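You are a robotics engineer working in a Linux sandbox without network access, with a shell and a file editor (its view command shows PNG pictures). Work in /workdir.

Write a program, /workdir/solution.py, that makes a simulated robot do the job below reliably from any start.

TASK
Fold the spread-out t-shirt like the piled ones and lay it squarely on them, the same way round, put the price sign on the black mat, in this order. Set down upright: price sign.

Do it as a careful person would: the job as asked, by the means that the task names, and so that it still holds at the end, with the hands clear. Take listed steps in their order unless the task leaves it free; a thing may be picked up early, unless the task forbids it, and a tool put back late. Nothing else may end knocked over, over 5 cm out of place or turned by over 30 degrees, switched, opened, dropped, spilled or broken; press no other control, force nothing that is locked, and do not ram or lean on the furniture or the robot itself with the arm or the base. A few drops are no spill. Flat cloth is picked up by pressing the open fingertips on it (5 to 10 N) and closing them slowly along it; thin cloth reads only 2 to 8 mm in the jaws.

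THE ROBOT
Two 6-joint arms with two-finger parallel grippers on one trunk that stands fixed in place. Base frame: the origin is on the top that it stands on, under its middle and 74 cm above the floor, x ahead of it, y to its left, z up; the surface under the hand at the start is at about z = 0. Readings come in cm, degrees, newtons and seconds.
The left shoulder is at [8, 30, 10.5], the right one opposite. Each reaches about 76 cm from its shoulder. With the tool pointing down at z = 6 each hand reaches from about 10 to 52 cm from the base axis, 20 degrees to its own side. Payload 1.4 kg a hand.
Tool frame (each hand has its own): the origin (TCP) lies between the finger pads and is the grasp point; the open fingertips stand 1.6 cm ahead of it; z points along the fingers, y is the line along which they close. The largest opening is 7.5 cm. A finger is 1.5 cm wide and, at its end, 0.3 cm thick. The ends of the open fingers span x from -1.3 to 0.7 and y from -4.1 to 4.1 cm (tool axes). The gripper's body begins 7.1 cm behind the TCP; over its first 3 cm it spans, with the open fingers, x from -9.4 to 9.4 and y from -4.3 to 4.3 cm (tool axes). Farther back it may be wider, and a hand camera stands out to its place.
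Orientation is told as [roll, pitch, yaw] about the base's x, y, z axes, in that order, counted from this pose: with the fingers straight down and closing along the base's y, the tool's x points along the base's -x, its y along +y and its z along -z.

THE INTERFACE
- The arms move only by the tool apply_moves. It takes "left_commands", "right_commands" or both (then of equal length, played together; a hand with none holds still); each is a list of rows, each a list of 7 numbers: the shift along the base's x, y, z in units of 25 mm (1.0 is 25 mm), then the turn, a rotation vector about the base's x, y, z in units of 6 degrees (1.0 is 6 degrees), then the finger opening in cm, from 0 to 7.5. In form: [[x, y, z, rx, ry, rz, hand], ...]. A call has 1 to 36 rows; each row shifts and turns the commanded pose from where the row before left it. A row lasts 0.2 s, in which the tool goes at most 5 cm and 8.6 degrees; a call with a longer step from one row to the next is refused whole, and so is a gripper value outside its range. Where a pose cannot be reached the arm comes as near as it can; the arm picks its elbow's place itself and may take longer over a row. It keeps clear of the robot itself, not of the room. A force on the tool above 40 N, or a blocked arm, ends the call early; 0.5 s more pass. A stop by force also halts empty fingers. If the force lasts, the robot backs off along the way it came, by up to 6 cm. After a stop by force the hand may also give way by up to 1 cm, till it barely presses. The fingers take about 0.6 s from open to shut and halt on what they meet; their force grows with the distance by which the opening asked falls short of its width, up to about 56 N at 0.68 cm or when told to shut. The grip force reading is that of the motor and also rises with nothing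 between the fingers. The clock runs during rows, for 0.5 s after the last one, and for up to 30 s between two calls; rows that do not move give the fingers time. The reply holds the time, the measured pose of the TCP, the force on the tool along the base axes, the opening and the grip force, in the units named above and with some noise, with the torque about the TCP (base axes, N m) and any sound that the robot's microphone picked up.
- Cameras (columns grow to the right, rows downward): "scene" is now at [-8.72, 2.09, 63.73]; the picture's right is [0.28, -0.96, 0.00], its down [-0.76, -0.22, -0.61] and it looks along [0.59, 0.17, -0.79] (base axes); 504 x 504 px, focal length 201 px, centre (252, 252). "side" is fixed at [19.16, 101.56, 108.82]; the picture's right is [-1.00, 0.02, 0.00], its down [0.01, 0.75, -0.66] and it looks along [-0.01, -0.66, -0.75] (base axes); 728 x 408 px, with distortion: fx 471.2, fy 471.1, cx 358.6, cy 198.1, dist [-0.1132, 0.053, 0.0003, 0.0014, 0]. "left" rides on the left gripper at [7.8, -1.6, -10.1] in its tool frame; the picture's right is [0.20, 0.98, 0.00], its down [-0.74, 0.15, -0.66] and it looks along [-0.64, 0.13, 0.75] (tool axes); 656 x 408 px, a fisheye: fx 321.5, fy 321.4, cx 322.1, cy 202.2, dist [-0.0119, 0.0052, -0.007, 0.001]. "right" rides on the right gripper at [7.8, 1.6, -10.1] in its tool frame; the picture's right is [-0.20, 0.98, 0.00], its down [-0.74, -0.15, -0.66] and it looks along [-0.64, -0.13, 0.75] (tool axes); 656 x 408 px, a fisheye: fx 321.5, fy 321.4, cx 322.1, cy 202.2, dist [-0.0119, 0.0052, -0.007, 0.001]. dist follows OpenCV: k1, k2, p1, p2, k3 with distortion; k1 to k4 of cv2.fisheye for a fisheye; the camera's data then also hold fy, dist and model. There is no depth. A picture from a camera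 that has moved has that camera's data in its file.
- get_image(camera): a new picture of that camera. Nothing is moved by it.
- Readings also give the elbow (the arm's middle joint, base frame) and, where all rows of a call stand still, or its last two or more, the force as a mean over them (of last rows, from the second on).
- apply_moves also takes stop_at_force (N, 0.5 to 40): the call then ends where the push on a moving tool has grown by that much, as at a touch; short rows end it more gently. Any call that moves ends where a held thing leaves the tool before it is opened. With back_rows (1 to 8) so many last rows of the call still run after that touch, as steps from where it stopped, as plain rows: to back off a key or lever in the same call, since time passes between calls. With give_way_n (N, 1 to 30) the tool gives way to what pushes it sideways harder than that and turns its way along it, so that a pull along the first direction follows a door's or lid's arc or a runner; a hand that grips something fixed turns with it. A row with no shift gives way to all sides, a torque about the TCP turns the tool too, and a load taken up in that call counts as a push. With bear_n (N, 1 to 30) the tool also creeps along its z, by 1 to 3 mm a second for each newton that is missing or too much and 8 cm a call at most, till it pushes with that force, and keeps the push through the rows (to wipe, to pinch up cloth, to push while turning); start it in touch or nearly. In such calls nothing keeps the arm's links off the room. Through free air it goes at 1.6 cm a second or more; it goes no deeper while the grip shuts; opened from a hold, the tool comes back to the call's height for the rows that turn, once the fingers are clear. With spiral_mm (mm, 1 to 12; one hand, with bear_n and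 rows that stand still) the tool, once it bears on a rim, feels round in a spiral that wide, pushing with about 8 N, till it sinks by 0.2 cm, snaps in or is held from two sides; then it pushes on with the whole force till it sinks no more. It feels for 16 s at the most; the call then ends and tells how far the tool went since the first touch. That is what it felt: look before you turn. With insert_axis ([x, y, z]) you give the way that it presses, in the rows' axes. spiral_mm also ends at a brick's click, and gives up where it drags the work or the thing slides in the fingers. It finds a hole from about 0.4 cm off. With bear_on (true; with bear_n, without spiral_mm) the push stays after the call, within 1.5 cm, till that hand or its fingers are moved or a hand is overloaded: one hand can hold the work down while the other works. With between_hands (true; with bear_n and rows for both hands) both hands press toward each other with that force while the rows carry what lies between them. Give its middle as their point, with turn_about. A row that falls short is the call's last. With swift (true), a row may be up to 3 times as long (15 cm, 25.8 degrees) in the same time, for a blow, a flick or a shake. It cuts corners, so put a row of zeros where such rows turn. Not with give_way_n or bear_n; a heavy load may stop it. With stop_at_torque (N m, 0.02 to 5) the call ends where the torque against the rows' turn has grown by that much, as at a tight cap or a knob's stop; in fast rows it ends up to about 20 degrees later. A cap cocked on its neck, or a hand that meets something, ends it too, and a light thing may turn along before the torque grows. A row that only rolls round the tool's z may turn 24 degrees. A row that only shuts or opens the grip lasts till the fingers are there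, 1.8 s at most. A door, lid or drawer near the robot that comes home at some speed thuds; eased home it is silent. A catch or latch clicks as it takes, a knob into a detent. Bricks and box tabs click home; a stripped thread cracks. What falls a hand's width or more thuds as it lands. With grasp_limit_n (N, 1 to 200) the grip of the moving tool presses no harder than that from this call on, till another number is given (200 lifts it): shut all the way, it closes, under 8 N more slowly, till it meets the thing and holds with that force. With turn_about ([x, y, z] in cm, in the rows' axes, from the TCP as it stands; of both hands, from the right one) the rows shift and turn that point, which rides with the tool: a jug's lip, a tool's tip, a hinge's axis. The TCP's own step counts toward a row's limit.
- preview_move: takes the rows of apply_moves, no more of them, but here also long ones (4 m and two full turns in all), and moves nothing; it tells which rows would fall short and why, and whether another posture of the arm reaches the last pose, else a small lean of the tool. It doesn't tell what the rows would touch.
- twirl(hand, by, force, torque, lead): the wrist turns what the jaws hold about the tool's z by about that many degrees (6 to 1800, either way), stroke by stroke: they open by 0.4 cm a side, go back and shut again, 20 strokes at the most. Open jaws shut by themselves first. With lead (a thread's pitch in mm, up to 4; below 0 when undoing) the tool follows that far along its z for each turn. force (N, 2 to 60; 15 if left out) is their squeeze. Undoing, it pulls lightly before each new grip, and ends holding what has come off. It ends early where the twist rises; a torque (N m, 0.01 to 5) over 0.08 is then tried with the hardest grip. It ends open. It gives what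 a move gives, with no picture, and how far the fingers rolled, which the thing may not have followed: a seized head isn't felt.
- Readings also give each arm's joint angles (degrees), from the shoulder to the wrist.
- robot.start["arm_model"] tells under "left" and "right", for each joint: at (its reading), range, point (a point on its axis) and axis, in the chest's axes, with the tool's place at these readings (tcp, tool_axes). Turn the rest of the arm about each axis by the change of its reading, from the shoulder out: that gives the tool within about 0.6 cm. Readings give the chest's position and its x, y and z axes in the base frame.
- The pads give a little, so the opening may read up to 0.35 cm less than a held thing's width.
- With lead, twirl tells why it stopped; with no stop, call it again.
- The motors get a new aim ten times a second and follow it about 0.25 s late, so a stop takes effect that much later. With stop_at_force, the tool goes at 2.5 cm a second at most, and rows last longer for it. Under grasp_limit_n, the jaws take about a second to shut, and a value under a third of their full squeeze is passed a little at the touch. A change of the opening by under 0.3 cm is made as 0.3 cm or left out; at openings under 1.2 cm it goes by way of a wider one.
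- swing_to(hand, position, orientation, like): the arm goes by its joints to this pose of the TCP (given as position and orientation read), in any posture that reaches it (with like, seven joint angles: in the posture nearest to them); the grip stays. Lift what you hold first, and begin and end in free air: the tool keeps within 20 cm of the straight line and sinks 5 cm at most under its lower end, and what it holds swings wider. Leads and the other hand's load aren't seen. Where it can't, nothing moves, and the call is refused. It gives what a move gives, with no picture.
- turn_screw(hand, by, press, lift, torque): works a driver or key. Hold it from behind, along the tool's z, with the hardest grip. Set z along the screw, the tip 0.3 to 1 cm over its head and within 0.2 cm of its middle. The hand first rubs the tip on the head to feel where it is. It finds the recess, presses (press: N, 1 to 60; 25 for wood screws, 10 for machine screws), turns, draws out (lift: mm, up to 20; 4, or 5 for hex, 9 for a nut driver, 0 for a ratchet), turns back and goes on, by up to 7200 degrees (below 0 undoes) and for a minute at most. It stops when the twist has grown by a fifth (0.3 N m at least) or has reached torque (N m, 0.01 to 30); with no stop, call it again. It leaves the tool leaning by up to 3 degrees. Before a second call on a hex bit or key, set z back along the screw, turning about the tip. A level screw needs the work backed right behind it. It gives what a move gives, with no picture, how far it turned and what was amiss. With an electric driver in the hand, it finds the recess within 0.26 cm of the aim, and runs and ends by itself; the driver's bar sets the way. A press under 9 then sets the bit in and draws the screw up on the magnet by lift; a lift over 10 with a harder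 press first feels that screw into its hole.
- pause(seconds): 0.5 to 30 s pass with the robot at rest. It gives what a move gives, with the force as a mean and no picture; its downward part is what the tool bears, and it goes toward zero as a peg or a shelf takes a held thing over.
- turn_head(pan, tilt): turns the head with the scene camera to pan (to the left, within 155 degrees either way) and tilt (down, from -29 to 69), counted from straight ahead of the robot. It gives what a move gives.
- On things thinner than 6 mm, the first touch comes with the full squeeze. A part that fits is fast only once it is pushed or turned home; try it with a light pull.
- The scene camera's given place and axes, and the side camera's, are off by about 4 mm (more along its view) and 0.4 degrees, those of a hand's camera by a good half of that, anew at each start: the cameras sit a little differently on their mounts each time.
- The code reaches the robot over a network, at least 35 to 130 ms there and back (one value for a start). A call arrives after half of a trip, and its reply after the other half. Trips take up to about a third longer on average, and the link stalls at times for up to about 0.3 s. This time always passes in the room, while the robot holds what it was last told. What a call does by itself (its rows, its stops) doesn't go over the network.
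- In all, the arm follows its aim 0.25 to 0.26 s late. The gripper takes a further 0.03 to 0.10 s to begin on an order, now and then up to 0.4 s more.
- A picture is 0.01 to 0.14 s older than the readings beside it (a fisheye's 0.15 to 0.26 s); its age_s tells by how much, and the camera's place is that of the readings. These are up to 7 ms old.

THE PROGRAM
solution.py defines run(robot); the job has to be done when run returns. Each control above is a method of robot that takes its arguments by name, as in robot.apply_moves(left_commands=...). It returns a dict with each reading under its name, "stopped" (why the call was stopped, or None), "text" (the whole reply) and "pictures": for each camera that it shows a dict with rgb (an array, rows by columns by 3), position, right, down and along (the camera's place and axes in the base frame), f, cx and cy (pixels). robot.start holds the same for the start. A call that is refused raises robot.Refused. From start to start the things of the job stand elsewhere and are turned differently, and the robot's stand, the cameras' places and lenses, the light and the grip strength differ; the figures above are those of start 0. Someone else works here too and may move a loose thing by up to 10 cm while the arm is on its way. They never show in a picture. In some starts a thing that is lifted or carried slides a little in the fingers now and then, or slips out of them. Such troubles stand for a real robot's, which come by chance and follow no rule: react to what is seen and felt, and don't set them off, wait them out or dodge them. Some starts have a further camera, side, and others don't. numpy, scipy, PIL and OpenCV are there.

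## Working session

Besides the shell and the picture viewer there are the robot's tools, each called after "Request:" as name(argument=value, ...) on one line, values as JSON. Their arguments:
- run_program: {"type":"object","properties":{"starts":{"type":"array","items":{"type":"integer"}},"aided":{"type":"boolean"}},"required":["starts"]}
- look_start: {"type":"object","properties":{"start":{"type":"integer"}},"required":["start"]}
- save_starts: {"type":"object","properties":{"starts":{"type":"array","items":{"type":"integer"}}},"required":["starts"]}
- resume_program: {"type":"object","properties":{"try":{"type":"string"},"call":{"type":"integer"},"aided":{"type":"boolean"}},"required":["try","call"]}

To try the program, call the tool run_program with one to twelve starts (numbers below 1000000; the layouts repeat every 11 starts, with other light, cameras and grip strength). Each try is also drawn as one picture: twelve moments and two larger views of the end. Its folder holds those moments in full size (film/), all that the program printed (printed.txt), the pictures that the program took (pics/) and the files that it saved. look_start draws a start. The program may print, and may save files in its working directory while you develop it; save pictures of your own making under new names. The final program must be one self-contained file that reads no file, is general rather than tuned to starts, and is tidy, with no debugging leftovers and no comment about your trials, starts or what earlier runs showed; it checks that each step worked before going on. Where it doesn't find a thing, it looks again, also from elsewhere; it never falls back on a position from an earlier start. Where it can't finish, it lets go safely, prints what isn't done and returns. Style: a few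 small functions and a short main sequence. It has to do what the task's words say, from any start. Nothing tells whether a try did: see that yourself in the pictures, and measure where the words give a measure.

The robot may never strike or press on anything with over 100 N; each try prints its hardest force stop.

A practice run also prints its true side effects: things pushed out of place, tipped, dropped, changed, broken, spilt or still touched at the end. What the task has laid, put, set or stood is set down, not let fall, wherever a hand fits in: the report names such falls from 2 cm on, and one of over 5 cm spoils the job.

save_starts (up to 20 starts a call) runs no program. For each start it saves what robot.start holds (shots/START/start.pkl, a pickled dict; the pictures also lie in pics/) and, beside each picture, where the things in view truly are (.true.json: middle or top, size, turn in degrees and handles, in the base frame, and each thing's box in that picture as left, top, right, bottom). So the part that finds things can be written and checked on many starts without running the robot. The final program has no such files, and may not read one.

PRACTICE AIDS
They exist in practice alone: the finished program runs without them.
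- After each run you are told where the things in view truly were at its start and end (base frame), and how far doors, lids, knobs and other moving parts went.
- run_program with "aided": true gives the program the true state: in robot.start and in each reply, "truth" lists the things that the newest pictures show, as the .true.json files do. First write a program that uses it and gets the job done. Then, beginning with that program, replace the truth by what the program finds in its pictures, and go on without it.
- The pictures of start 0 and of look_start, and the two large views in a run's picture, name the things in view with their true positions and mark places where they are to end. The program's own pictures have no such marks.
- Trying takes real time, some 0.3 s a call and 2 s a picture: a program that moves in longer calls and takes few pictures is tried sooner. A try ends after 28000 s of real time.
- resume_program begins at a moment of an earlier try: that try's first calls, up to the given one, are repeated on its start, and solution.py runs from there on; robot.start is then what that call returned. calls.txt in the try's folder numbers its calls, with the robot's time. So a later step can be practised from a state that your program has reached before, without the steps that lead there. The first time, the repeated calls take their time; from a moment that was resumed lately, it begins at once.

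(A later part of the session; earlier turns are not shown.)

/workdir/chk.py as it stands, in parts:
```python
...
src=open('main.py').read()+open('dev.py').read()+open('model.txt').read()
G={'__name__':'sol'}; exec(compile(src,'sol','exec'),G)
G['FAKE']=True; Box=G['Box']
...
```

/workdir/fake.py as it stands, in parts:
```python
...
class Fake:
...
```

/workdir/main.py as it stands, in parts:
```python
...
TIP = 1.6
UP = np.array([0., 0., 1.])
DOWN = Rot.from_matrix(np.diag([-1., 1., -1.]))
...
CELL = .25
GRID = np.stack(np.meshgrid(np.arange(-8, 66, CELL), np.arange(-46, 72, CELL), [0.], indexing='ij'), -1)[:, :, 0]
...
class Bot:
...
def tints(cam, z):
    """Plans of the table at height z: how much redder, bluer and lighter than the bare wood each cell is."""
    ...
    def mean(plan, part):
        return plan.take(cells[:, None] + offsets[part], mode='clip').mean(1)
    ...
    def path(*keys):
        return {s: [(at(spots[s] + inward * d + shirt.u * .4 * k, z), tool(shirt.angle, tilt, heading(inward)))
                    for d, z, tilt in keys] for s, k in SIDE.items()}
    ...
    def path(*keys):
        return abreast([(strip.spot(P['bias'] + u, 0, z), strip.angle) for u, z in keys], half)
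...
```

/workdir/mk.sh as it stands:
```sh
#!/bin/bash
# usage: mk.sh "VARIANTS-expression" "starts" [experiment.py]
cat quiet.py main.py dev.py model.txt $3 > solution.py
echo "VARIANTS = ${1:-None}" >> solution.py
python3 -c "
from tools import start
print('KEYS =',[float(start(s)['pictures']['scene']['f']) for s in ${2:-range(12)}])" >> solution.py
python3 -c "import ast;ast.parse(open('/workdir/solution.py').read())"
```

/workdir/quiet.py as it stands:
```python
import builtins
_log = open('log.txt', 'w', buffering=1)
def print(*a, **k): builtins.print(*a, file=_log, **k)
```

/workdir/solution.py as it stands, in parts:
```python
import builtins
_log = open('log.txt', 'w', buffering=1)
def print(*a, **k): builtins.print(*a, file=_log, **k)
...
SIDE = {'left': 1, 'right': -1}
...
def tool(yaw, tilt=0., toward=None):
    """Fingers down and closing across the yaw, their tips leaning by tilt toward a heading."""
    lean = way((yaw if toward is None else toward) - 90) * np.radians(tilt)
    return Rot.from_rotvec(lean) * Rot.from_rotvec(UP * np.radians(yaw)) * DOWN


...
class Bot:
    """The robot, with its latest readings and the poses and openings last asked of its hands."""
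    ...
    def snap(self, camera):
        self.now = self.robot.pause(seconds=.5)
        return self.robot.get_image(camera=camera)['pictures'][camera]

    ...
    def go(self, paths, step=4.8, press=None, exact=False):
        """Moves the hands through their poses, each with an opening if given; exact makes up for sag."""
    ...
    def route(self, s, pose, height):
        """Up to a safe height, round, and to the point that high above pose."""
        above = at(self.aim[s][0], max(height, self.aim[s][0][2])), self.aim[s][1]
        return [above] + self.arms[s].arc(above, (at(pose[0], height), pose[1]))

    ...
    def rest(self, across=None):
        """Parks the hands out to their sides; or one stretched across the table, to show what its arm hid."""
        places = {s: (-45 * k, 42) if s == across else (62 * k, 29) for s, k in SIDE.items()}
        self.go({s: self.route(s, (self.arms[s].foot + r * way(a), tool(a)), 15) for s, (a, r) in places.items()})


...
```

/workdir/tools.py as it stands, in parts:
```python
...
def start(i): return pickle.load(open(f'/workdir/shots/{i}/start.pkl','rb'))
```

```bash
cd /workdir && cat > x2.py <<'E'

def experiment(robot):
    import pickle
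    bot = Bot(robot)
    bot.rest()
    out = {'scene': bot.snap('scene'), 'model': robot.start['arm_model'], 'chest': robot.start['chest position'], 'shots': []}
    poses = {'left': [((30,20,22),-30,0), ((42,18,20),-90,0), ((22,30,20),-20,0), ((40,38,14),-100,0), ((18,8,15),-10,0), ((28,16,9),-90,32), ((36,22,9),62,0), ((44,30,10),-120,0)],
             'right': [((25,-10,22),50,0), ((40,-10,20),100,0), ((10,-10,14),47,0), ((20,3,15),0,0), ((30,2,9),90,18), ((25,-25,20),60,0), ((30,-8,9),62,0), ((35,-20,12),100,0)]}
    for s in SIDE:
        for p, yaw, tilt in poses[s]:
            p = np.array(p, float)
            bot.go({s: bot.route(s, (p, tool(yaw, tilt)), 16) + [(p, tool(yaw, tilt))]})
            cam = bot.snap(s)
            out['shots'].append((s, {k: v for k, v in bot.now.items() if k.startswith(s)}, dict(cam)))
        bot.rest()
    out['scene'] = dict(out['scene'])
    pickle.dump(out, open('calib.pkl', 'wb'))
E
./mk.sh None "range(12)" x2.py; python3 - <<'E'
import sys,io,contextlib,fake
src=open('solution.py').read().replace("pickle.dump(out, open('calib.pkl', 'wb'))","pass").replace("_log = open('log.txt', 'w', buffering=1)","_log=None")
G={'__name__':'sol'}; exec(compile(src,'sol','exec'),G)
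buf=io.StringIO()
with contextlib.redirect_stdout(buf): G['run'](fake.Fake(0,False))
print('\n'.join(l[:130] for l in buf.getvalue().splitlines() if '!!!' in l))
E
```

```text
(no output)
```

Request:
run_program(starts=[0,1,3,4,5,6,7,8], aided=true)

```text
start 0: the program ran to its end; ended at 89 s after 53 calls; force stops 0; side effects: none; picture: runs/026_start0/film.png
truly, at the start (base frame, cm): red t-shirt middle [34.5, 12.1, 0.2], its own corners (two of the hem, then the upper outer ends) [[59.9, -0.9, 0.2], [54.9, 32.0, 0.2], [19.4, 35.4, 0.3], [26.9, -14.5, 0.3]], the middle of its top edge [14.4, 9.1, 0.2], 100% lying open; price sign middle [16.4, -16.8, 3.0], turned 103.0 degrees; black mat top [21.0, 47.0, 0.2], turned 90.0 degrees; folded red t-shirt middle [44.2, 52.2, 3.1], turned 91.0 degrees; folded red t-shirt middle [43.1, 52.9, 1.0], turned 89.0 degrees
truly, at the end (base frame, cm): red t-shirt middle [34.5, 12.1, 0.2], its own corners (two of the hem, then the upper outer ends) [[59.9, -0.9, 0.2], [54.9, 32.0, 0.2], [19.4, 35.4, 0.3], [26.9, -14.5, 0.3]], the middle of its top edge [14.4, 9.1, 0.2], 100% lying open; price sign middle [16.4, -16.8, 3.0], turned 103.0 degrees; black mat top [21.0, 47.0, 0.2], turned 90.0 degrees; folded red t-shirt middle [44.2, 52.2, 3.1], turned 91.0 degrees; folded red t-shirt middle [43.1, 52.9, 1.0], turned 89.0 degrees

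start 1: the program ran to its end; ended at 87 s after 53 calls; force stops 0; side effects: none; picture: runs/026_start1/film.png
truly, at the start (base frame, cm): red t-shirt middle [29.6, 3.5, 0.2], its own corners (two of the hem, then the upper outer ends) [[55.4, -8.7, 0.2], [49.3, 24.1, 0.2], [13.7, 26.2, 0.2], [22.9, -23.4, 0.3]], the middle of its top edge [9.7, -0.2, 0.2], 100% lying open; price sign middle [5.8, -14.6, 3.0], turned 131.0 degrees; black mat top [21.0, 47.0, 0.2], turned 90.0 degrees; folded red t-shirt middle [44.2, 52.2, 3.1], turned 91.0 degrees; folded red t-shirt middle [43.1, 52.9, 1.0], turned 89.0 degrees
truly, at the end (base frame, cm): red t-shirt middle [29.6, 3.5, 0.2], its own corners (two of the hem, then the upper outer ends) [[55.4, -8.7, 0.2], [49.3, 24.1, 0.2], [13.7, 26.2, 0.2], [22.9, -23.4, 0.3]], the middle of its top edge [9.7, -0.2, 0.2], 100% lying open; price sign middle [5.8, -14.6, 3.0], turned 131.0 degrees; black mat top [21.0, 47.0, 0.2], turned 90.0 degrees; folded red t-shirt middle [44.2, 52.2, 3.1], turned 91.0 degrees; folded red t-shirt middle [43.1, 52.9, 1.0], turned 89.0 degrees

start 3: the program ran to its end; ended at 88 s after 53 calls; force stops 0; side effects: none; picture: runs/026_start3/film.png
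truly, at the start (base frame, cm): red t-shirt middle [35.4, 11.7, 0.2], its own corners (two of the hem, then the upper outer ends) [[59.7, -3.3, 0.2], [57.3, 29.9, 0.2], [22.2, 36.0, 0.3], [25.8, -14.3, 0.3]], the middle of its top edge [15.2, 10.2, 0.2], 100% lying open; price sign middle [2.1, -13.1, 3.0], turned -128.0 degrees; black mat top [21.0, 47.0, 0.2], turned 90.0 degrees; folded red t-shirt middle [44.2, 52.2, 3.1], turned 91.0 degrees; folded red t-shirt middle [43.1, 52.9, 1.0], turned 89.0 degrees
truly, at the end (base frame, cm): red t-shirt middle [35.4, 11.7, 0.2], its own corners (two of the hem, then the upper outer ends) [[59.7, -3.3, 0.2], [57.3, 29.9, 0.2], [22.2, 36.0, 0.3], [25.8, -14.3, 0.3]], the middle of its top edge [15.2, 10.2, 0.2], 100% lying open; price sign middle [2.1, -13.1, 3.0], turned -128.0 degrees; black mat top [21.0, 47.0, 0.2], turned 90.0 degrees; folded red t-shirt middle [44.2, 52.2, 3.1], turned 91.0 degrees; folded red t-shirt middle [43.1, 52.9, 1.0], turned 89.0 degrees

start 4: the program ran to its end; ended at 90 s after 53 calls; force stops 0; side effects: none; picture: runs/026_start4/film.png
truly, at the start (base frame, cm): red t-shirt middle [33.3, 11.3, 0.2], its own corners (two of the hem, then the upper outer ends) [[58.1, -2.8, 0.2], [54.6, 30.3, 0.2], [19.2, 35.2, 0.3], [24.5, -15.0, 0.3]], the middle of its top edge [13.1, 9.2, 0.2], 100% lying open; price sign middle [7.7, -9.5, 3.0], turned -133.0 degrees; black mat top [21.0, 47.0, 0.2], turned 90.0 degrees; folded red t-shirt middle [44.2, 52.2, 3.1], turned 91.0 degrees; folded red t-shirt middle [43.1, 52.9, 1.0], turned 89.0 degrees
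truly, at the end (base frame, cm): red t-shirt middle [33.3, 11.3, 0.2], its own corners (two of the hem, then the upper outer ends) [[58.1, -2.8, 0.2], [54.6, 30.3, 0.2], [19.2, 35.2, 0.3], [24.5, -15.0, 0.3]], the middle of its top edge [13.1, 9.2, 0.2], 100% lying open; price sign middle [7.7, -9.5, 3.0], turned -133.0 degrees; black mat top [21.0, 47.0, 0.2], turned 90.0 degrees; folded red t-shirt middle [44.2, 52.2, 3.1], turned 91.0 degrees; folded red t-shirt middle [43.1, 52.9, 1.0], turned 89.0 degrees

start 5: the program ran to its end; ended at 89 s after 53 calls; force stops 0; side effects: none; picture: runs/026_start5/film.png
truly, at the start (base frame, cm): red t-shirt middle [31.8, 12.5, 0.2], its own corners (two of the hem, then the upper outer ends) [[55.5, -3.4, 0.2], [54.4, 29.8, 0.2], [19.5, 37.3, 0.3], [21.1, -13.1, 0.3]], the middle of its top edge [11.5, 11.8, 0.2], 100% lying open; price sign middle [1.6, -12.9, 3.0], turned -110.0 degrees; black mat top [21.0, 47.0, 0.2], turned 90.0 degrees; folded red t-shirt middle [44.2, 52.2, 3.1], turned 91.0 degrees; folded red t-shirt middle [43.1, 52.9, 1.0], turned 89.0 degrees
truly, at the end (base frame, cm): red t-shirt middle [31.8, 12.5, 0.2], its own corners (two of the hem, then the upper outer ends) [[55.5, -3.4, 0.2], [54.4, 29.8, 0.2], [19.5, 37.3, 0.3], [21.1, -13.1, 0.3]], the middle of its top edge [11.5, 11.8, 0.2], 100% lying open; price sign middle [1.6, -12.9, 3.0], turned -110.0 degrees; black mat top [21.0, 47.0, 0.2], turned 90.0 degrees; folded red t-shirt middle [44.2, 52.2, 3.1], turned 91.0 degrees; folded red t-shirt middle [43.1, 52.9, 1.0], turned 89.0 degrees

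start 6: the program ran to its end; ended at 88 s after 53 calls; force stops 0; side effects: none; picture: runs/026_start6/film.png
truly, at the start (base frame, cm): red t-shirt middle [34.2, 5.0, 0.2], its own corners (two of the hem, then the upper outer ends) [[57.8, -11.1, 0.2], [56.9, 22.2, 0.2], [22.1, 29.9, 0.3], [23.4, -20.5, 0.3]], the middle of its top edge [13.9, 4.5, 0.2], 100% lying open; price sign middle [1.7, -17.4, 3.0], turned -119.0 degrees; black mat top [21.0, 47.0, 0.2], turned 90.0 degrees; folded red t-shirt middle [44.2, 52.2, 3.1], turned 91.0 degrees; folded red t-shirt middle [43.1, 52.9, 1.0], turned 89.0 degrees
truly, at the end (base frame, cm): red t-shirt middle [34.2, 5.0, 0.2], its own corners (two of the hem, then the upper outer ends) [[57.8, -11.1, 0.2], [56.9, 22.2, 0.2], [22.1, 29.9, 0.3], [23.4, -20.5, 0.3]], the middle of its top edge [13.9, 4.5, 0.2], 100% lying open; price sign middle [1.7, -17.4, 3.0], turned -119.0 degrees; black mat top [21.0, 47.0, 0.2], turned 90.0 degrees; folded red t-shirt middle [44.2, 52.2, 3.1], turned 91.0 degrees; folded red t-shirt middle [43.1, 52.9, 1.0], turned 89.0 degrees

start 7: the program ran to its end; ended at 90 s after 53 calls; force stops 0; side effects: none; picture: runs/026_start7/film.png
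truly, at the start (base frame, cm): red t-shirt middle [30.3, 8.9, 0.2], its own corners (two of the hem, then the upper outer ends) [[53.7, -7.5, 0.2], [53.3, 25.8, 0.2], [18.9, 33.9, 0.2], [19.1, -16.4, 0.3]], the middle of its top edge [10.1, 8.7, 0.2], 100% lying open; price sign middle [2.7, -16.4, 3.0], turned 53.0 degrees; black mat top [21.0, 47.0, 0.2], turned 90.0 degrees; folded red t-shirt middle [44.2, 52.2, 3.1], turned 91.0 degrees; folded red t-shirt middle [43.1, 52.9, 1.0], turned 89.0 degrees
truly, at the end (base frame, cm): red t-shirt middle [30.3, 8.9, 0.2], its own corners (two of the hem, then the upper outer ends) [[53.7, -7.5, 0.2], [53.3, 25.8, 0.2], [18.9, 33.9, 0.2], [19.1, -16.4, 0.3]], the middle of its top edge [10.1, 8.7, 0.2], 100% lying open; price sign middle [2.7, -16.4, 3.0], turned 53.0 degrees; black mat top [21.0, 47.0, 0.2], turned 90.0 degrees; folded red t-shirt middle [44.2, 52.2, 3.1], turned 91.0 degrees; folded red t-shirt middle [43.1, 52.9, 1.0], turned 89.0 degrees

start 8: the program ran to its end; ended at 91 s after 53 calls; force stops 0; side effects: none; picture: runs/026_start8/film.png
truly, at the start (base frame, cm): red t-shirt middle [31.0, 8.1, 0.2], its own corners (two of the hem, then the upper outer ends) [[56.4, -4.9, 0.2], [51.4, 28.0, 0.2], [15.9, 31.4, 0.3], [23.4, -18.5, 0.3]], the middle of its top edge [10.9, 5.1, 0.2], 100% lying open; price sign middle [10.0, -11.1, 3.0], turned 103.0 degrees; black mat top [21.0, 47.0, 0.2], turned 90.0 degrees; folded red t-shirt middle [44.2, 52.2, 3.1], turned 91.0 degrees; folded red t-shirt middle [43.1, 52.9, 1.0], turned 89.0 degrees
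truly, at the end (base frame, cm): red t-shirt middle [31.0, 8.1, 0.2], its own corners (two of the hem, then the upper outer ends) [[56.4, -4.9, 0.2], [51.4, 28.0, 0.2], [15.9, 31.4, 0.3], [23.4, -18.5, 0.3]], the middle of its top edge [10.9, 5.1, 0.2], 100% lying open; price sign middle [10.0, -11.1, 3.0], turned 103.0 degrees; black mat top [21.0, 47.0, 0.2], turned 90.0 degrees; folded red t-shirt middle [44.2, 52.2, 3.1], turned 91.0 degrees; folded red t-shirt middle [43.1, 52.9, 1.0], turned 89.0 degrees
```

```bash
cd /workdir && cat > tmp/c1.py <<'E'
import sys,pickle; sys.path.insert(0,'/workdir')
from main import *
D=pickle.load(open(f'runs/026_start{sys.argv[1]}/calib.pkl','rb'))
ims=[cv2.resize(c['rgb'][:,:,::-1],None,fx=.55,fy=.55,interpolation=cv2.INTER_AREA) for s,r,c in D['shots']]
cv2.imwrite('tmp/z.png',np.vstack([np.hstack(ims[i:i+4]) for i in range(0,16,4)]))
E
python3 tmp/c1.py 8
```

```text
(no output)
```

View /workdir/tmp/z.png

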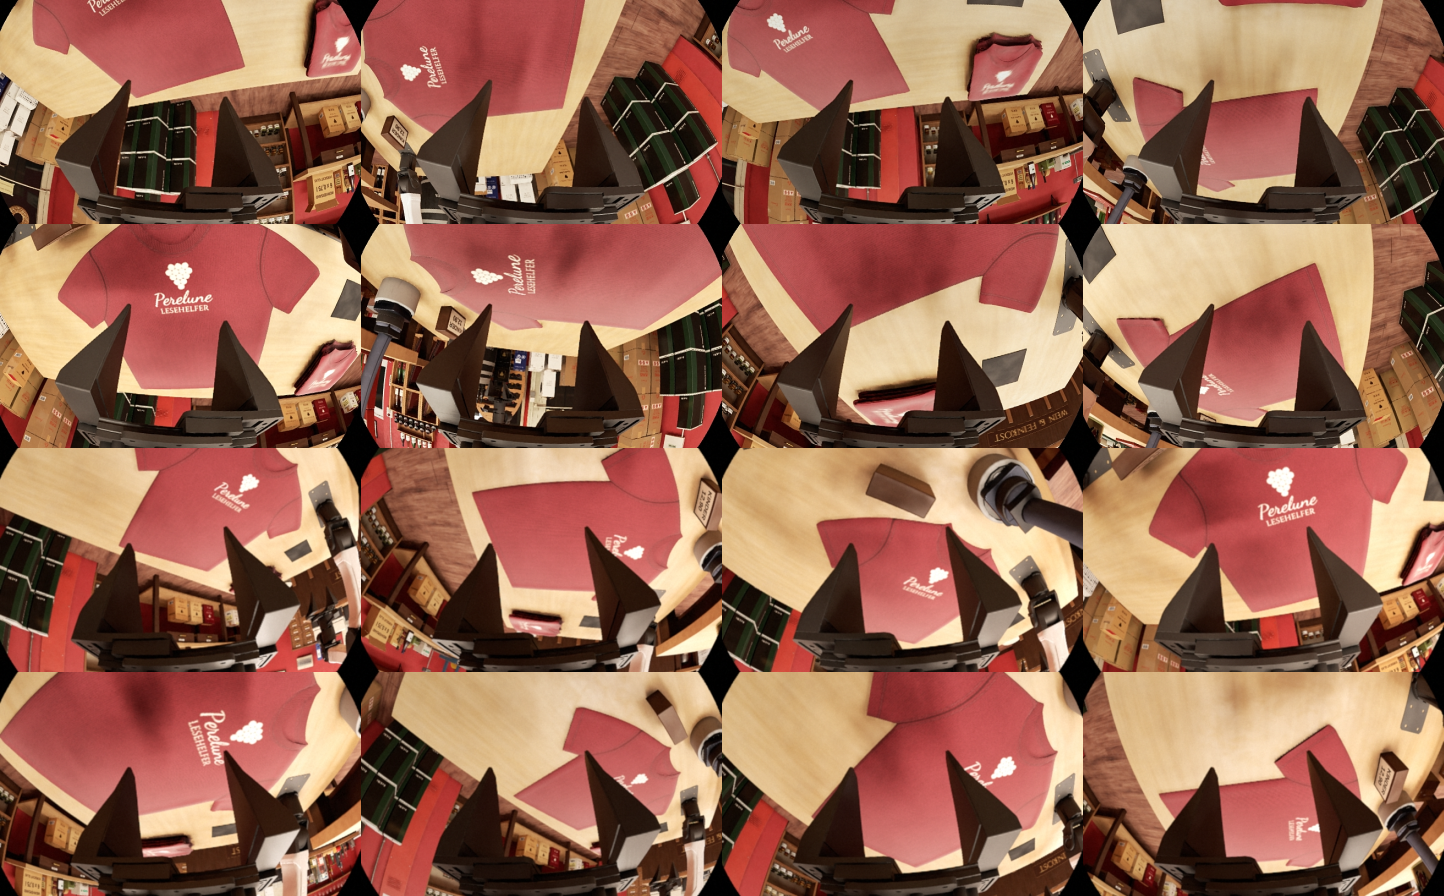

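```bash
cd /workdir && cat > tmp/c2.py <<'E'
import sys,pickle; sys.path.insert(0,'/workdir')
from main import *
from scipy.optimize import least_squares
np.set_printoptions(precision=1,suppress=True,linewidth=200,sign=' ',floatmode='fixed')
def distance_plan(cam):
    masks=ndimage.binary_fill_holes(tints(cam,.3)[:2].sum(0)>.4)
    lab,n=ndimage.label(ndimage.binary_opening(ndimage.median_filter(masks,3),np.ones((4,4))))
    m=lab==1+np.argmax(np.bincount(lab.ravel())[1:])
    return ndimage.gaussian_filter((ndimage.distance_transform_edt(~m)-ndimage.distance_transform_edt(m))*CELL,1.5)
def rays(cam):
    r,g,b=np.moveaxis(np.log(cv2.GaussianBlur(cam['rgb'],(3,3),0)+10.),-1,0)
    pl=np.array([r-g,b-g,g]); red,blue,light=pl-np.median(pl[:,g>=np.percentile(g,92)],1)[:,None,None]
    cloth=ndimage.binary_opening((red>.25)&(blue>.15)&(light>-1.6),np.ones((5,5)))
    wood=ndimage.binary_opening((red<.25)&(blue<.1)&(light>-.5),np.ones((5,5)))
    dc,dw=ndimage.distance_transform_edt(~cloth),ndimage.distance_transform_edt(~wood)
    v,u=np.nonzero((dc+dw<4.5)&(abs(dc-dw)<1.1))
    x,y=(u+.5-cam['cx'])/cam['f'],(v+.5-cam['cy'])/cam['fy']; d=np.hypot(x,y)
    t=np.linspace(0,1.3,50); th=np.interp(d,t*np.polyval([*cam['dist'][::-1],1],t*t),t)
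    R=np.c_[np.sin(th)*x/d,np.sin(th)*y/d,np.cos(th)]@np.array([cam['right'],cam['down'],cam['along']])
    k=R[:,2]<-.15
    return R[k][::2],np.c_[u,v][k][::2]
def resid(sd,pos,R):
    L=(.3-pos[2])/np.minimum(R[:,2],-.02); p=pos+R*L[:,None]
    return ndimage.map_coordinates(sd,((p-GRID[0,0])/CELL).T[:2],order=1,mode='nearest')*(20/L)*np.sqrt(np.abs(R[:,2]))
def fk(model,chest,q):
    R,t=Rot.identity(),np.zeros(3)
    for p,a,d in zip(np.array(model['point'])+chest,np.array(model['axis']),np.radians(q-np.array(model['at']))):
        r=Rot.from_rotvec(a*d); t=t+R.apply(p-r.apply(p)); R=R*r
    return R,t
def err(model,chest,q,dq):
    R0,t0=fk(model,chest,q); R1,t1=fk(model,chest,q+np.insert(dq,2,0)); R=R1*R0.inv(); return R,t1-R.apply(t0)
def fit(f,n,prior):
    x=np.zeros(n)
    for sc in (2,.6,.2): x=least_squares(lambda x:np.r_[f(x),x*prior],x,loss='cauchy',f_scale=sc,diff_step=None,x_scale=1).x
    return x
if __name__=='__main__':
  for st in eval(sys.argv[1]):
    D=pickle.load(open(f'runs/026_start{st}/calib.pkl','rb')); sd=distance_plan(D['scene']); chest=np.array(D['chest'])
    for s in SIDE:
        S=[(r,c,rays(c)[0]) for k,r,c in D['shots'] if k==s]; M=D['model'][s]
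        def fj(x):
            out=[]
            for r,c,R in S:
                E,t=err(M,chest,np.array(r[s+'_joint angles']),x); out.append(resid(sd,E.apply(c['position'])+t,E.apply(R)))
            return np.concatenate(out)
        dq=fit(fj,6,.05); e=fj(dq)
        print(st,s,'dq',dq,'med res %.2f (was %.2f) inl %.2f'%(np.median(abs(e)),np.median(abs(fj(0*dq))),np.mean(abs(e)<.5)))
        for r,c,R in S:
            turn=Rot.from_euler('xyz',r[s+'_orientation'],degrees=True)*DOWN; tip=np.array(r[s+'_position'])+turn.apply(UP)*TIP
            E,t=err(M,chest,np.array(r[s+'_joint angles']),dq); t1=E.apply(tip)+t
            def f6(x):
                Q=Rot.from_rotvec(np.radians(x[:3]))*E; return resid(sd,t1+x[3:]+Q.apply(c['position']-tip),Q.apply(R))
            x=least_squares(lambda x:np.r_[f6(x),x*.1],np.zeros(6),loss='cauchy',f_scale=.2).x
            if len(sys.argv)>2: print('    ',tip,'model rot',np.degrees(E.as_rotvec()),'tip',t1-tip,'| extra',x[:3],x[3:],'res %.2f->%.2f'%(np.median(abs(f6(0*x))),np.median(abs(f6(x)))),len(R))
E
time python3 tmp/c2.py "[4,8]" v; python3 tmp/c2.py "[0,1,3,5,6,7]"
```

```text
4 left dq [ 0.9 -2.7  2.6 -2.9  0.5  1.6] med res 0.14 (was 0.58) inl 0.91
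     [ 30.1  19.8  21.9] model rot [-1.2 -2.7  0.8] tip [-0.1 -0.4  0.1] | extra [ 0.5 -0.5  1.1] [-0.2 -0.4 -0.2] res 0.10->0.03 428
     [ 41.5  18.1  18.9] model rot [-1.2 -2.7  0.8] tip [-0.2 -0.4  0.6] | extra [ 0.4  0.5  1.0] [ 0.2 -0.2 -0.6] res 0.25->0.02 299
     [ 22.0  30.0  19.6] model rot [-0.5 -3.0  0.8] tip [ 0.2 -0.2 -0.3] | extra [-0.0 -0.5  0.6] [-0.3 -0.0  0.3] res 0.14->0.05 517
     [ 39.6  37.9  14.4] model rot [ 0.7 -2.9  0.7] tip [ 0.1 -0.3  0.4] | extra [-0.3  0.0  0.4] [-0.1 -0.1 -0.3] res 0.09->0.05 598
     [ 18.3   7.8  15.4] model rot [-2.2 -2.0  0.7] tip [-0.2 -0.3 -0.1] | extra [ 0.7 -0.6  1.0] [ 0.2 -0.5 -0.6] res 0.13->0.04 570
     [ 27.9  16.3   8.9] model rot [-0.6 -2.1  0.6] tip [-0.2 -0.2 -0.1] | extra [ 0.5 -0.3  0.6] [ 0.1 -0.8 -0.0] res 0.12->0.05 414
     [ 35.9  22.0   9.5] model rot [ 0.1 -3.0  0.7] tip [ 0.1 -0.4  0.1] | extra [ 0.2 -0.1  0.5] [-0.5  0.3 -0.2] res 0.20->0.03 490
     [ 43.9  29.8  10.6] model rot [ 0.1 -3.0  0.7] tip [ 0.0 -0.4  0.5] | extra [-0.1  0.4  0.5] [-0.0 -0.3 -0.4] res 0.15->0.04 673
4 right dq [-1.3  7.0 -8.6 10.1  3.3  0.9] med res 0.19 (was 1.55) inl 0.86
     [ 24.6 -10.2  21.8] model rot [-8.2  3.6 -2.9] tip [ 0.5 -1.8  0.4] | extra [ 1.3 -0.2  1.9] [ 0.6 -0.7 -1.3] res 0.18->0.04 573
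     [40.1 -9.3 19.0] model rot [-7.5  4.9 -2.8] tip [ 0.1 -2.3 -0.8] | extra [ 1.5 -0.3  2.0] [ 0.4  0.7 -0.1] res 0.41->0.03 602
     [ 10.0 -10.0  14.5] model rot [-9.0 -0.6 -2.0] tip [ 1.2 -1.0  1.6] | extra [ 0.7  0.5  1.6] [ 1.9 -2.2 -1.8] res 0.47->0.04 255
     [ 19.9   2.9  15.2] model rot [-8.9  1.4 -2.3] tip [ 1.1 -1.6 -0.5] | extra [ 0.7 -0.8  2.0] [ 0.5 -1.4 -0.6] res 0.19->0.03 475
     [ 29.7   2.1   8.2] model rot [-8.7  2.9 -2.6] tip [ 0.9 -2.0 -0.8] | extra [ 0.8 -0.3  1.9] [ 0.0 -0.7 -0.2] res 0.11->0.04 504
     [ 24.5 -25.0  19.6] model rot [-6.2  6.4 -2.8] tip [-0.5 -1.8  1.7] | extra [ 2.0 -0.5  1.7] [ 1.0  0.2 -2.4] res 0.09->0.03 470
     [30.1 -8.1  9.6] model rot [-8.2  3.7 -1.9] tip [ 0.6 -1.8  0.4] | extra [ 1.4 -0.3  1.6] [ 0.6 -0.3 -0.6] res 0.20->0.04 431
     [ 34.8 -19.9  12.6] model rot [-6.7  6.0 -2.0] tip [ 0.0 -1.9  0.8] | extra [ 1.0  0.1  2.6] [ 0.9  0.2 -0.1] res 0.31->0.03 159
8 left dq [-0.7 -2.2  3.3 -1.8 -2.6 -2.8] med res 0.11 (was 0.59) inl 0.89
     [ 30.0  19.9  21.7] model rot [-1.8 -0.1 -2.7] tip [-0.6 -0.1 -0.5] | extra [ 0.5 -1.1  0.9] [-0.9 -0.4  0.0] res 0.06->0.04 521
     [ 41.5  18.1  19.1] model rot [-2.1  0.2 -2.6] tip [-0.4 -0.1 -0.2] | extra [ 0.4 -0.4  0.7] [-0.6 -0.2 -0.4] res 0.25->0.03 338
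     [ 22.1  30.0  19.6] model rot [-1.5 -0.6 -2.8] tip [-0.3 -0.4 -0.9] | extra [-0.3 -0.8  0.6] [-0.5  0.2  0.6] res 0.22->0.05 361
     [ 39.7  37.9  14.5] model rot [-2.4 -1.0 -2.1] tip [-0.4 -0.5 -0.4] | extra [ 2.5  0.2 -0.6] [ 0.2 -0.5  0.2] res 0.21->0.11 309
     [ 18.4   7.7  15.5] model rot [-2.1  1.5 -2.2] tip [-0.7  0.4 -0.3] | extra [ 0.3 -1.8  0.4] [-0.6 -0.3 -0.5] res 0.11->0.03 483
     [ 28.0  16.1   9.2] model rot [-2.7 -1.3 -2.2] tip [-0.6 -0.2 -0.4] | extra [ 0.1 -0.3  0.5] [-0.3 -0.0  0.1] res 0.08->0.04 246
     [ 35.8  21.9   9.5] model rot [-2.7 -0.5 -2.1] tip [-0.9 -0.2 -0.1] | extra [-0.0  0.0 -0.2] [-0.0 -0.1  0.1] res 0.03->0.03 29
     [ 43.8  29.8  10.5] model rot [-2.7 -0.5 -2.1] tip [-0.5 -0.4 -0.3] | extra [-0.1 -0.6  0.2] [-0.3 -0.0  0.0] res 0.05->0.04 236
8 right dq [ 1.5  1.7 -2.0  2.7  0.4 -0.4] med res 0.10 (was 0.48) inl 0.99
     [24.6 -9.9 21.8] model rot [-2.1  1.3  1.8] tip [-0.7  0.1  0.0] | extra [ 1.3 -0.8  0.1] [-0.1 -0.3 -0.8] res 0.07->0.04 349
     [39.4 -9.9 19.0] model rot [-1.8  1.6  1.8] tip [-0.8  0.6 -0.3] | extra [ 1.5 -0.4  0.2] [-0.5 -0.4 -0.5] res 0.06->0.03 368
     [ 10.1 -10.1  14.4] model rot [-2.4  0.3  1.9] tip [-0.5 -0.3  0.4] | extra [ 0.5 -0.3 -0.6] [ 0.1  0.3 -0.6] res 0.14->0.02 154
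     [ 19.8   3.0  15.4] model rot [-2.3  0.8  1.9] tip [-1.0 -0.1 -0.1] | extra [ 0.5 -0.9 -0.2] [ 0.2 -0.1 -0.6] res 0.12->0.04 491
     [ 29.7   2.0   8.5] model rot [-2.1  1.1  1.8] tip [-1.0  0.3 -0.3] | extra [ 0.3 -1.1 -0.1] [-0.2 -0.2 -0.5] res 0.18->0.03 52
     [ 24.5 -25.2  19.5] model rot [-1.4  2.0  1.8] tip [-0.4  0.2  0.3] | extra [ 0.3 -0.4 -0.0] [-0.3  0.1 -0.5] res 0.12->0.02 194
     [29.9 -8.3  9.5] model rot [-2.0  1.4  1.9] tip [-0.7  0.3  0.1] | extra [-0.1 -0.5 -0.3] [-0.3  0.1 -0.7] res 0.08->0.02 49
     [ 34.9 -20.0  12.6] model rot [-1.5  2.0  1.9] tip [-0.5  0.5  0.1] | extra [ 0.1 -0.2  0.7] [-0.4  0.3 -0.5] res 0.10->0.03 132
0 left dq [-0.2 -0.3  0.6 -1.2 -0.7 -0.2] med res 0.10 (was 0.33) inl 0.91
0 right dq [-1.5  2.0 -2.9  3.1 -1.7 -0.2] med res 0.09 (was 0.31) inl 0.99
1 left dq [-0.3 -2.9  2.3 -0.0 -0.7  0.9] med res 0.11 (was 0.37) inl 0.87
1 right dq [ 1.5  2.0 -1.7  2.2  0.8  0.0] med res 0.11 (was 0.51) inl 0.98
3 left dq [ 2.7 -0.2  0.5  0.9  1.4  3.4] med res 0.23 (was 0.48) inl 0.79
3 right dq [ 0.4  2.1 -1.7  1.5  0.0 -1.3] med res 0.12 (was 0.29) inl 0.97
5 left dq [ 0.9 -2.2  1.5 -1.3  1.7 -0.2] med res 0.08 (was 0.44) inl 0.89
5 right dq [ 0.9  1.1 -1.5  1.9  2.5  2.4] med res 0.06 (was 0.55) inl 1.00
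6 left dq [ 0.0 -0.1 -0.5  1.1  2.4 -2.4] med res 0.15 (was 0.62) inl 0.83
6 right dq [-0.4  3.8 -4.4  3.4  1.3 -0.2] med res 0.12 (was 0.50) inl 0.98
7 left dq [-0.4 -1.2  1.3 -0.9 -0.3 -1.9] med res 0.12 (was 0.21) inl 0.90
7 right dq [ 2.8 -1.7  1.2 -3.4  3.2  0.7] med res 0.13 (was 1.02) inl 0.96
real	0m4.129s
user	0m6.049s
sys	0m0.215s
```

```bash
cd /workdir && cat > tmp/c3.py <<'E'
import sys; sys.path.insert(0,'/workdir/tmp')
from c2 import *
def analyse(st,s,use,prior,npar=9,verbose=False):
    D=pickle.load(open(f'runs/026_start{st}/calib.pkl','rb')); sd=distance_plan(D['scene']); chest=np.array(D['chest'])
    S=[(r,c,rays(c)[0]) for k,r,c in D['shots'] if k==s]; M=D['model'][s]
    def E_(r,x):
        E,t=err(M,chest,np.array(r[s+'_joint angles']),x[:6]); return E,t+(x[6:9] if npar>6 else 0)
    def fj(x,ids):
        out=[]
        for i in ids:
            r,c,R=S[i]; E,t=E_(r,x); out.append(resid(sd,E.apply(c['position'])+t,E.apply(R)))
        return np.concatenate(out)
    full=fit(lambda x:fj(x,range(8)),npar,np.array([.05]*6+[.3]*3)[:npar])
    x=fit(lambda x:fj(x,use),npar,np.array(prior)[:npar]); out=[]
    for r,c,R in S:
        turn=Rot.from_euler('xyz',r[s+'_orientation'],degrees=True)*DOWN; tip=np.array(r[s+'_position'])+turn.apply(UP)*TIP
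        E,t=E_(r,full); t1=E.apply(tip)+t
        def f6(y):
            Q=Rot.from_rotvec(np.radians(y[:3]))*E; return resid(sd,t1+y[3:]+Q.apply(c['position']-tip),Q.apply(R))
        y=least_squares(lambda y:np.r_[f6(y),y*.1],np.zeros(6),loss='cauchy',f_scale=.2).x
        true_t,true_r=t1+y[3:],Rot.from_rotvec(np.radians(y[:3]))*E
        E,t=E_(r,x); out.append(np.r_[true_t-tip,np.degrees(true_r.as_rotvec()),true_t-E.apply(tip)-t,np.degrees((true_r*E.inv()).as_rotvec())])
    if verbose: print(st,s,x,'res %.2f'%np.median(abs(fj(x,use))),'raw mean',np.mean(out,0)[:6],'left rms',np.sqrt(np.mean(np.square(out),0))[6:])
    return np.array(out)
if __name__=='__main__':
    A=np.array([[analyse(st,s,range(8),[.05]*6+[.3]*3,9,True) for s in SIDE] for st in (0,1,3,4,5,6,7,8)])
    np.set_printoptions(precision=2)
    print(np.sqrt((A**2).mean((0,2)))); print(A.mean(0)[...,6:])
E
python3 tmp/c3.py
```

```text
0 left [ 0.2 -1.2  0.8 -0.6 -1.0 -0.2  0.6  0.3 -0.4] res 0.08 raw mean [ 0.3  0.0 -0.1 -1.0 -0.8 -0.6] left rms [ 0.3  0.2  0.2  0.3  0.4  0.4]
0 right [-0.2  1.0 -1.0  2.4 -1.9  0.3  1.2 -0.4  0.3] res 0.07 raw mean [ 0.3 -0.6 -0.1  0.0  2.3 -0.2] left rms [ 0.2  0.1  0.3  0.5  0.6  0.1]
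1 left [ 0.4 -1.9  1.7 -0.5 -0.4  1.6 -0.4  0.3  0.3] res 0.09 raw mean [-0.9 -0.3  0.3  0.3  0.2  0.4] left rms [ 1.3  1.3  0.2  3.0  2.3  1.7]
1 right [ 0.6  0.5 -0.2  2.2  0.9 -0.1 -0.1  1.1 -0.2] res 0.08 raw mean [-1.0  0.2 -0.7 -1.6  0.3  0.7] left rms [ 0.4  0.3  0.3  0.8  0.8  0.2]
3 left [ 0.9 -2.2  4.7 -0.5  1.1  2.1  1.5 -1.1  0.7] res 0.16 raw mean [-0.7 -0.6 -0.8  0.7  0.4  1.7] left rms [ 0.6  0.5  0.4  0.7  1.3  0.5]
3 right [ 1.1  0.5 -0.7  2.2 -0.3 -1.1  1.2  0.2 -0.5] res 0.10 raw mean [ 0.2  0.1 -1.1 -0.9  0.3  2.3] left rms [ 0.4  0.2  0.7  0.6  1.1  0.3]
4 left [ 0.0 -2.3  3.0 -3.3  0.5  1.1 -0.2 -0.6  0.3] res 0.13 raw mean [-0.1 -0.6 -0.1 -0.3 -2.8  1.4] left rms [ 0.2  0.3  0.3  0.3  0.5  0.4]
4 right [ 2.4  0.3 -0.9  8.6  2.4  2.9  4.1 -0.1 -0.8] res 0.07 raw mean [ 1.2 -2.3 -0.6 -6.7  3.2 -0.5] left rms [ 0.2  0.2  0.3  0.4  0.7  0.3]
5 left [ 1.1 -1.7  0.2 -0.6  2.0  0.1 -0.3  0.0 -0.3] res 0.08 raw mean [-0.3  0.2  0.3  0.6 -2.5 -0.7] left rms [ 0.2  0.3  0.2  1.3  0.5  0.4]
5 right [ 0.9  0.3  0.2  1.1  2.3  2.2  0.3  0.2  0.2] res 0.06 raw mean [-0.1 -0.3  0.1 -2.6 -0.8 -1.5] left rms [ 0.2  0.2  0.3  0.4  0.5  0.3]
6 left [ 1.1 -1.5 -1.0  2.5  1.9 -1.6  1.0  0.8 -1.1] res 0.17 raw mean [ 0.3  0.9  0.3  2.4 -0.3 -2.7] left rms [ 0.4  0.6  0.4  0.8  0.7  0.4]
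6 right [ 0.7 -0.1  0.2  2.8  0.8  0.5  2.0  0.5 -0.3] res 0.08 raw mean [ 0.8 -0.4 -0.4 -2.6  0.6 -0.0] left rms [ 0.3  0.1  0.3  0.3  0.8  0.2]
7 left [-0.1 -1.5  3.0 -2.6 -0.4 -1.8 -0.0  0.3  0.6] res 0.10 raw mean [-0.4  0.2 -0.2 -0.3 -1.4 -1.4] left rms [ 0.4  0.3  0.3  0.4  0.7  0.4]
7 right [ 1.6  0.6 -1.5 -3.1  3.8  0.3 -2.0  0.2  0.1] res 0.06 raw mean [-0.5  1.2  0.4  0.9 -5.6  0.7] left rms [ 0.2  0.2  0.3  0.5  0.4  0.2]
8 left [-0.2 -0.9  0.7 -0.7 -1.9 -2.0 -0.7 -0.0 -0.5] res 0.09 raw mean [-1.0 -0.4 -0.4 -1.6 -0.9 -2.0] left rms [ 0.3  0.2  0.3  0.7  0.6  0.4]
8 right [ 0.5  0.9 -1.2  2.6  0.3 -1.0 -0.3  0.7 -0.2] res 0.07 raw mean [-0.9  0.2 -0.6 -1.4  0.7  1.8] left rms [ 0.2  0.3  0.5  0.8  0.6  0.5]
[[ 0.79  0.75  0.45  1.69  1.77  1.69  0.58  0.59  0.30  1.25  1.06  0.72]
 [ 0.84  1.03  0.66  2.97  2.64  1.27  0.28  0.21  0.40  0.56  0.73  0.28]]
[[[-0.55 -0.15 -0.07  0.15 -0.72  0.45]
  [-0.13  0.08 -0.27  0.14  0.17  0.43]
  [-0.35  0.21  0.28 -0.38 -0.53 -0.10]
  [ 0.46 -0.45 -0.05  1.10  0.71 -0.87]
  [-0.16 -0.20 -0.36  0.39 -0.91  0.31]
  [-0.08 -0.22 -0.05  0.10 -0.29 -0.16]
  [-0.12  0.09 -0.07 -0.08 -0.13  0.02]
  [-0.00  0.07 -0.07 -0.73  0.10 -0.17]]

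 [[-0.24 -0.10 -0.32  0.33 -0.70  0.13]
  [-0.35 -0.10 -0.11  0.44 -0.41  0.19]
  [ 0.13 -0.08 -0.44  0.30 -0.48  0.01]
  [-0.10 -0.20 -0.46  0.00 -0.91  0.20]
  [-0.33 -0.17 -0.32  0.14 -0.89  0.05]
  [-0.18 -0.05 -0.19  0.43 -0.56  0.06]
  [-0.22 -0.06 -0.43  0.36 -0.60 -0.07]
  [-0.18 -0.05 -0.01  0.44 -0.49  0.39]]]
```

```bash
cd /workdir && cat > tmp/c4.py <<'E'
import sys; sys.path.insert(0,'/workdir/tmp')
from c2 import *
def cast(sd,pos,R):
    L=(.3-pos[2])/np.minimum(R[:,2],-.02); p=pos+R*L[:,None]
    return ndimage.map_coordinates(sd,((p-GRID[0,0])/CELL).T[:2],order=1,mode='nearest'),(20/L)*np.sqrt(np.abs(R[:,2]))
def fit2(f,prior,x=None):
    x=np.zeros(len(prior)) if x is None else x
    for cut in (3,1.5,.7,.4):
        k=abs(f(x))<cut
        x=least_squares(lambda x:np.r_[f(x)[k],x*prior],x,loss='soft_l1',f_scale=cut/4).x
    return x
def analyse(st,s,use,prior,verbose=False):
    D=pickle.load(open(f'runs/026_start{st}/calib.pkl','rb')); sd=distance_plan(D['scene']); chest=np.array(D['chest'])
    S=[(r,c,rays(c)[0]) for k,r,c in D['shots'] if k==s]; M=D['model'][s]; tcp0=np.array(M['tcp'])+chest
    def E_(r,x):
        E0,t0=err(M,chest,np.array(M['at']),x[:6])
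        E,t=err(M,chest,np.array(r[s+'_joint angles']),x[:6]); return E,t+x[6:9]-(E0.apply(tcp0)+t0-tcp0)
    def fj(x,ids):
        out=[]
        for i in ids:
            r,c,R=S[i]; E,t=E_(r,x); d,w=cast(sd,E.apply(c['position'])+t,E.apply(R)); out.append((d-x[9])*w)
        return np.concatenate(out)
    full=fit2(lambda x:fj(x,range(8)),np.array([.05]*6+[.3]*4))
    x=fit2(lambda x:fj(x,use),np.array(prior)); out=[]
    for r,c,R in S:
        turn=Rot.from_euler('xyz',r[s+'_orientation'],degrees=True)*DOWN; tip=np.array(r[s+'_position'])+turn.apply(UP)*TIP
        E,t=E_(r,full); t1=E.apply(tip)+t
        def f6(y):
            Q=Rot.from_rotvec(np.radians(y[:3]))*E; d,w=cast(sd,t1+y[3:]+Q.apply(c['position']-tip),Q.apply(R)); return (d-full[9])*w
        k=abs(f6(np.zeros(6)))<.5
        y=least_squares(lambda y:np.r_[f6(y)[k],y*.3],np.zeros(6),loss='soft_l1',f_scale=.1).x
        true_t,true_r=t1+y[3:],Rot.from_rotvec(np.radians(y[:3]))*E
        E,t=E_(r,x); out.append(np.r_[true_t-tip,np.degrees(true_r.as_rotvec()),true_t-E.apply(tip)-t,np.degrees((true_r*E.inv()).as_rotvec())])
    if verbose: print(st,s[0],x,'res %.2f'%np.median(abs(fj(x,use))),'raw',np.mean(out,0)[:3],'rms',np.sqrt(np.mean(np.square(out),0))[6:])
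    return np.array(out)
if __name__=='__main__':
    A=np.array([[analyse(st,s,range(8),[.05]*6+[.3]*4,True) for s in SIDE] for st in (0,1,3,4,5,6,7,8)])
    np.set_printoptions(precision=2)
    print(np.sqrt((A**2).mean((0,2))))
E
python3 tmp/c4.py
```

```text
0 l [ 0.1 -1.3  0.8 -0.5 -1.0 -0.3  0.5 -0.1 -0.1 -0.1] res 0.07 raw [ 0.3 -0.0 -0.2] rms [ 0.3  0.2  0.2  0.2  0.5  0.3]
0 r [-0.2  0.9 -1.2  2.5 -2.0  0.2  0.6 -0.3  0.4  0.2] res 0.07 raw [ 0.3 -0.9  0.2] rms [ 0.2  0.1  0.1  0.2  0.4  0.1]
1 l [ 0.5 -1.5  1.2 -0.4 -0.4  1.8 -0.9  0.1  0.7  0.2] res 0.09 raw [-1.2  0.4  0.5] rms [ 0.2  0.2  0.1  0.2  0.4  0.3]
1 r [ 0.6  0.9 -1.1  2.4  0.7 -0.4 -0.9  0.4 -0.1  0.4] res 0.06 raw [-0.9 -0.1 -0.3] rms [ 0.2  0.1  0.2  0.3  0.4  0.2]
3 l [ 0.9 -0.8  2.4 -0.4  0.6  2.1 -0.5 -0.3  0.5  0.9] res 0.10 raw [-0.8  0.1  0.1] rms [ 0.3  0.4  0.3  0.6  0.7  0.6]
3 r [ 1.4  0.1 -1.5  2.7 -0.5 -1.1  0.7 -0.0 -0.2  0.6] res 0.07 raw [ 0.1 -0.7 -0.3] rms [ 0.2  0.2  0.3  0.6  0.7  0.2]
4 l [ 0.6 -1.3  1.7 -3.2  0.5  1.7  0.1  0.0  0.4  0.5] res 0.09 raw [-0.1 -0.1  0.4] rms [ 0.2  0.3  0.2  0.4  0.3  0.3]
4 r [ 2.4  0.3 -1.2  8.7  2.2  2.7  1.0  0.3  0.2  0.2] res 0.07 raw [ 1.2 -2.5 -0.3] rms [ 0.2  0.1  0.2  0.3  0.5  0.2]
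5 l [ 1.3 -1.4 -0.1 -0.7  2.0  0.3 -0.1  0.1  0.5  0.2] res 0.07 raw [-0.2  0.4  0.5] rms [ 0.2  0.2  0.2  1.0  0.5  0.4]
5 r [ 0.9  0.2  0.2  1.1  2.3  2.2 -0.2  0.1  0.1  0.1] res 0.06 raw [-0.1 -0.4  0.1] rms [ 0.2  0.1  0.2  0.2  0.4  0.1]
6 l [ 1.0 -1.4 -1.1  3.3  2.4 -1.8  0.5 -0.1 -0.0 -0.7] res 0.12 raw [ 0.4  0.2 -0.4] rms [ 0.3  0.3  0.2  0.6  0.6  0.3]
6 r [ 0.7 -0.1 -0.1  2.8  0.7  0.5  0.8  0.3  0.1  0.2] res 0.08 raw [ 0.8 -0.5 -0.2] rms [ 0.2  0.2  0.3  0.5  0.6  0.2]
7 l [-0.0 -0.7  2.1 -2.3 -0.5 -1.5 -0.1  0.7  0.2  0.3] res 0.10 raw [-0.2  0.5  0.1] rms [ 0.4  0.3  0.2  0.4  0.6  0.4]
7 r [ 1.5  0.6 -1.5 -3.3  3.8  0.2 -0.0 -0.0  0.2  0.1] res 0.06 raw [-0.5  1.2  0.5] rms [ 0.1  0.2  0.2  0.4  0.4  0.2]
8 l [ 0.4  0.0 -0.8 -0.3 -1.9 -1.3 -0.6  0.2 -0.2  0.4] res 0.07 raw [-0.8  0.0 -0.1] rms [ 0.2  0.1  0.2  0.4  0.4  0.3]
8 r [ 0.4  0.3 -0.8  2.3  0.0 -1.5 -0.8  0.4  0.1  0.3] res 0.06 raw [-0.8 -0.2 -0.1] rms [ 0.1  0.1  0.4  0.5  0.4  0.2]
[[ 0.71  0.38  0.41  1.41  1.53  1.60  0.28  0.28  0.20  0.52  0.52  0.39]
 [ 0.76  1.14  0.42  2.99  2.70  1.32  0.19  0.15  0.25  0.39  0.50  0.18]]
```

```bash
cd /workdir && cat > tmp/c5.py <<'E'
import sys; sys.path.insert(0,'/workdir/tmp')
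from c4 import *
np.set_printoptions(precision=2)
for s,uses in (('left',[(4,1,7),(4,2,3),(4,1,2,3),(4,7),(0,1,4,7)]),('right',[(3,1,5),(3,1,2),(3,1,5,2),(3,1),(0,1,3,7)])):
  for use in uses:
    for prior in ([.05]*6+[.3]*4,[.2]*6+[1]*4):
        A=np.array([analyse(st,s,use,prior) for st in (0,1,3,4,5,6,7,8)])
        print(s,use,prior[0],np.sqrt((A**2).mean((0,1)))[6:],'max',np.linalg.norm(A[...,6:9],axis=2).max().round(2),np.linalg.norm(A[...,9:],axis=2).max().round(2))
E
time python3 tmp/c5.py
```

```text
left (4, 1, 7) 0.05 [ 0.50  0.61  0.66  0.69  0.61  0.37] max 2.66 3.16
left (4, 1, 7) 0.2 [ 0.48  0.57  0.60  0.68  0.61  0.37] max 2.42 3.13
left (4, 2, 3) 0.05 [ 0.33  0.42  0.45  0.55  0.56  0.38] max 1.58 2.27
left (4, 2, 3) 0.2 [ 0.33  0.41  0.44  0.55  0.56  0.38] max 1.52 2.28
left (4, 1, 2, 3) 0.05 [ 0.35  0.46  0.48  0.59  0.60  0.37] max 1.67 2.41
left (4, 1, 2, 3) 0.2 [ 0.35  0.45  0.47  0.59  0.60  0.37] max 1.64 2.44
left (4, 7) 0.05 [ 1.21  0.88  0.96  0.82  0.65  0.35] max 7.84 3.18
left (4, 7) 0.2 [ 0.47  0.65  0.69  0.76  0.60  0.34] max 3.15 3.15
left (0, 1, 4, 7) 0.05 [ 0.25  0.36  0.38  0.60  0.49  0.35] max 1.22 2.91
left (0, 1, 4, 7) 0.2 [ 0.25  0.35  0.37  0.60  0.49  0.35] max 1.19 2.91
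right (3, 1, 5) 0.05 [ 0.36  0.38  0.28  0.46  0.44  0.19] max 1.6 1.37
right (3, 1, 5) 0.2 [ 0.29  0.30  0.28  0.46  0.45  0.19] max 1.28 1.39
right (3, 1, 2) 0.05 [ 0.30  0.33  0.43  0.41  0.41  0.21] max 2.04 1.38
right (3, 1, 2) 0.2 [ 0.28  0.31  0.40  0.39  0.41  0.21] max 1.92 1.37
right (3, 1, 5, 2) 0.05 [ 0.19  0.21  0.27  0.42  0.45  0.20] max 0.91 1.33
right (3, 1, 5, 2) 0.2 [ 0.18  0.20  0.27  0.41  0.45  0.20] max 0.9 1.32
right (3, 1) 0.05 [ 0.57  0.50  1.14  0.50  0.51  0.23] max 4.37 1.85
right (3, 1) 0.2 [ 0.40  0.41  0.86  0.48  0.47  0.23] max 3.58 1.65
right (0, 1, 3, 7) 0.05 [ 0.20  0.19  0.29  0.35  0.49  0.20] max 0.82 1.37
right (0, 1, 3, 7) 0.2 [ 0.19  0.19  0.29  0.35  0.49  0.20] max 0.79 1.34
real	7m9.667s
user	12m24.071s
sys	0m11.949s
```

```bash
cd /workdir && cat > tmp/c6.py <<'E'
import sys; sys.path.insert(0,'/workdir/tmp')
from c4 import *
np.set_printoptions(precision=2)
from multiprocessing import Pool
def job(a):
    s,name,prior=a
    A=np.array([analyse(st,s,range(8),prior) for st in (0,1,3,4,5,6,7,8)])
    return s,name,np.sqrt((A**2).mean((0,1)))[6:],'max',np.linalg.norm(A[...,6:9],axis=2).max().round(2),np.linalg.norm(A[...,9:],axis=2).max().round(2)
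for r in Pool(3).map(job,[(s,n,p) for s in SIDE for n,p in (('no elbow',[.2,.2,99,.2,.2,.2,1,1,1,1]),('no sh/el',[.2,99,99,.2,.2,.2,1,1,1,1]),('no elbow no bias',[.2,.2,99,.2,.2,.2,1,1,1,999]))]): print(*r)
E
nproc; time OMP_NUM_THREADS=1 python3 tmp/c6.py
```

```text
2
left no elbow [ 0.27  0.26  0.22  0.53  0.53  0.36] max 1.11 2.72
left no sh/el [ 0.38  0.26  0.25  0.53  0.73  0.36] max 1.32 2.67
left no elbow no bias [ 0.40  0.64  0.31  0.72  0.68  0.40] max 1.79 2.71
right no elbow [ 0.21  0.15  0.26  0.38  0.51  0.18] max 0.83 1.33
right no sh/el [ 0.21  0.15  0.25  0.36  0.51  0.18] max 0.81 1.36
right no elbow no bias [ 0.24  0.48  0.26  0.48  0.58  0.28] max 1.45 1.79
real	1m38.553s
user	3m9.186s
sys	0m3.570s
```

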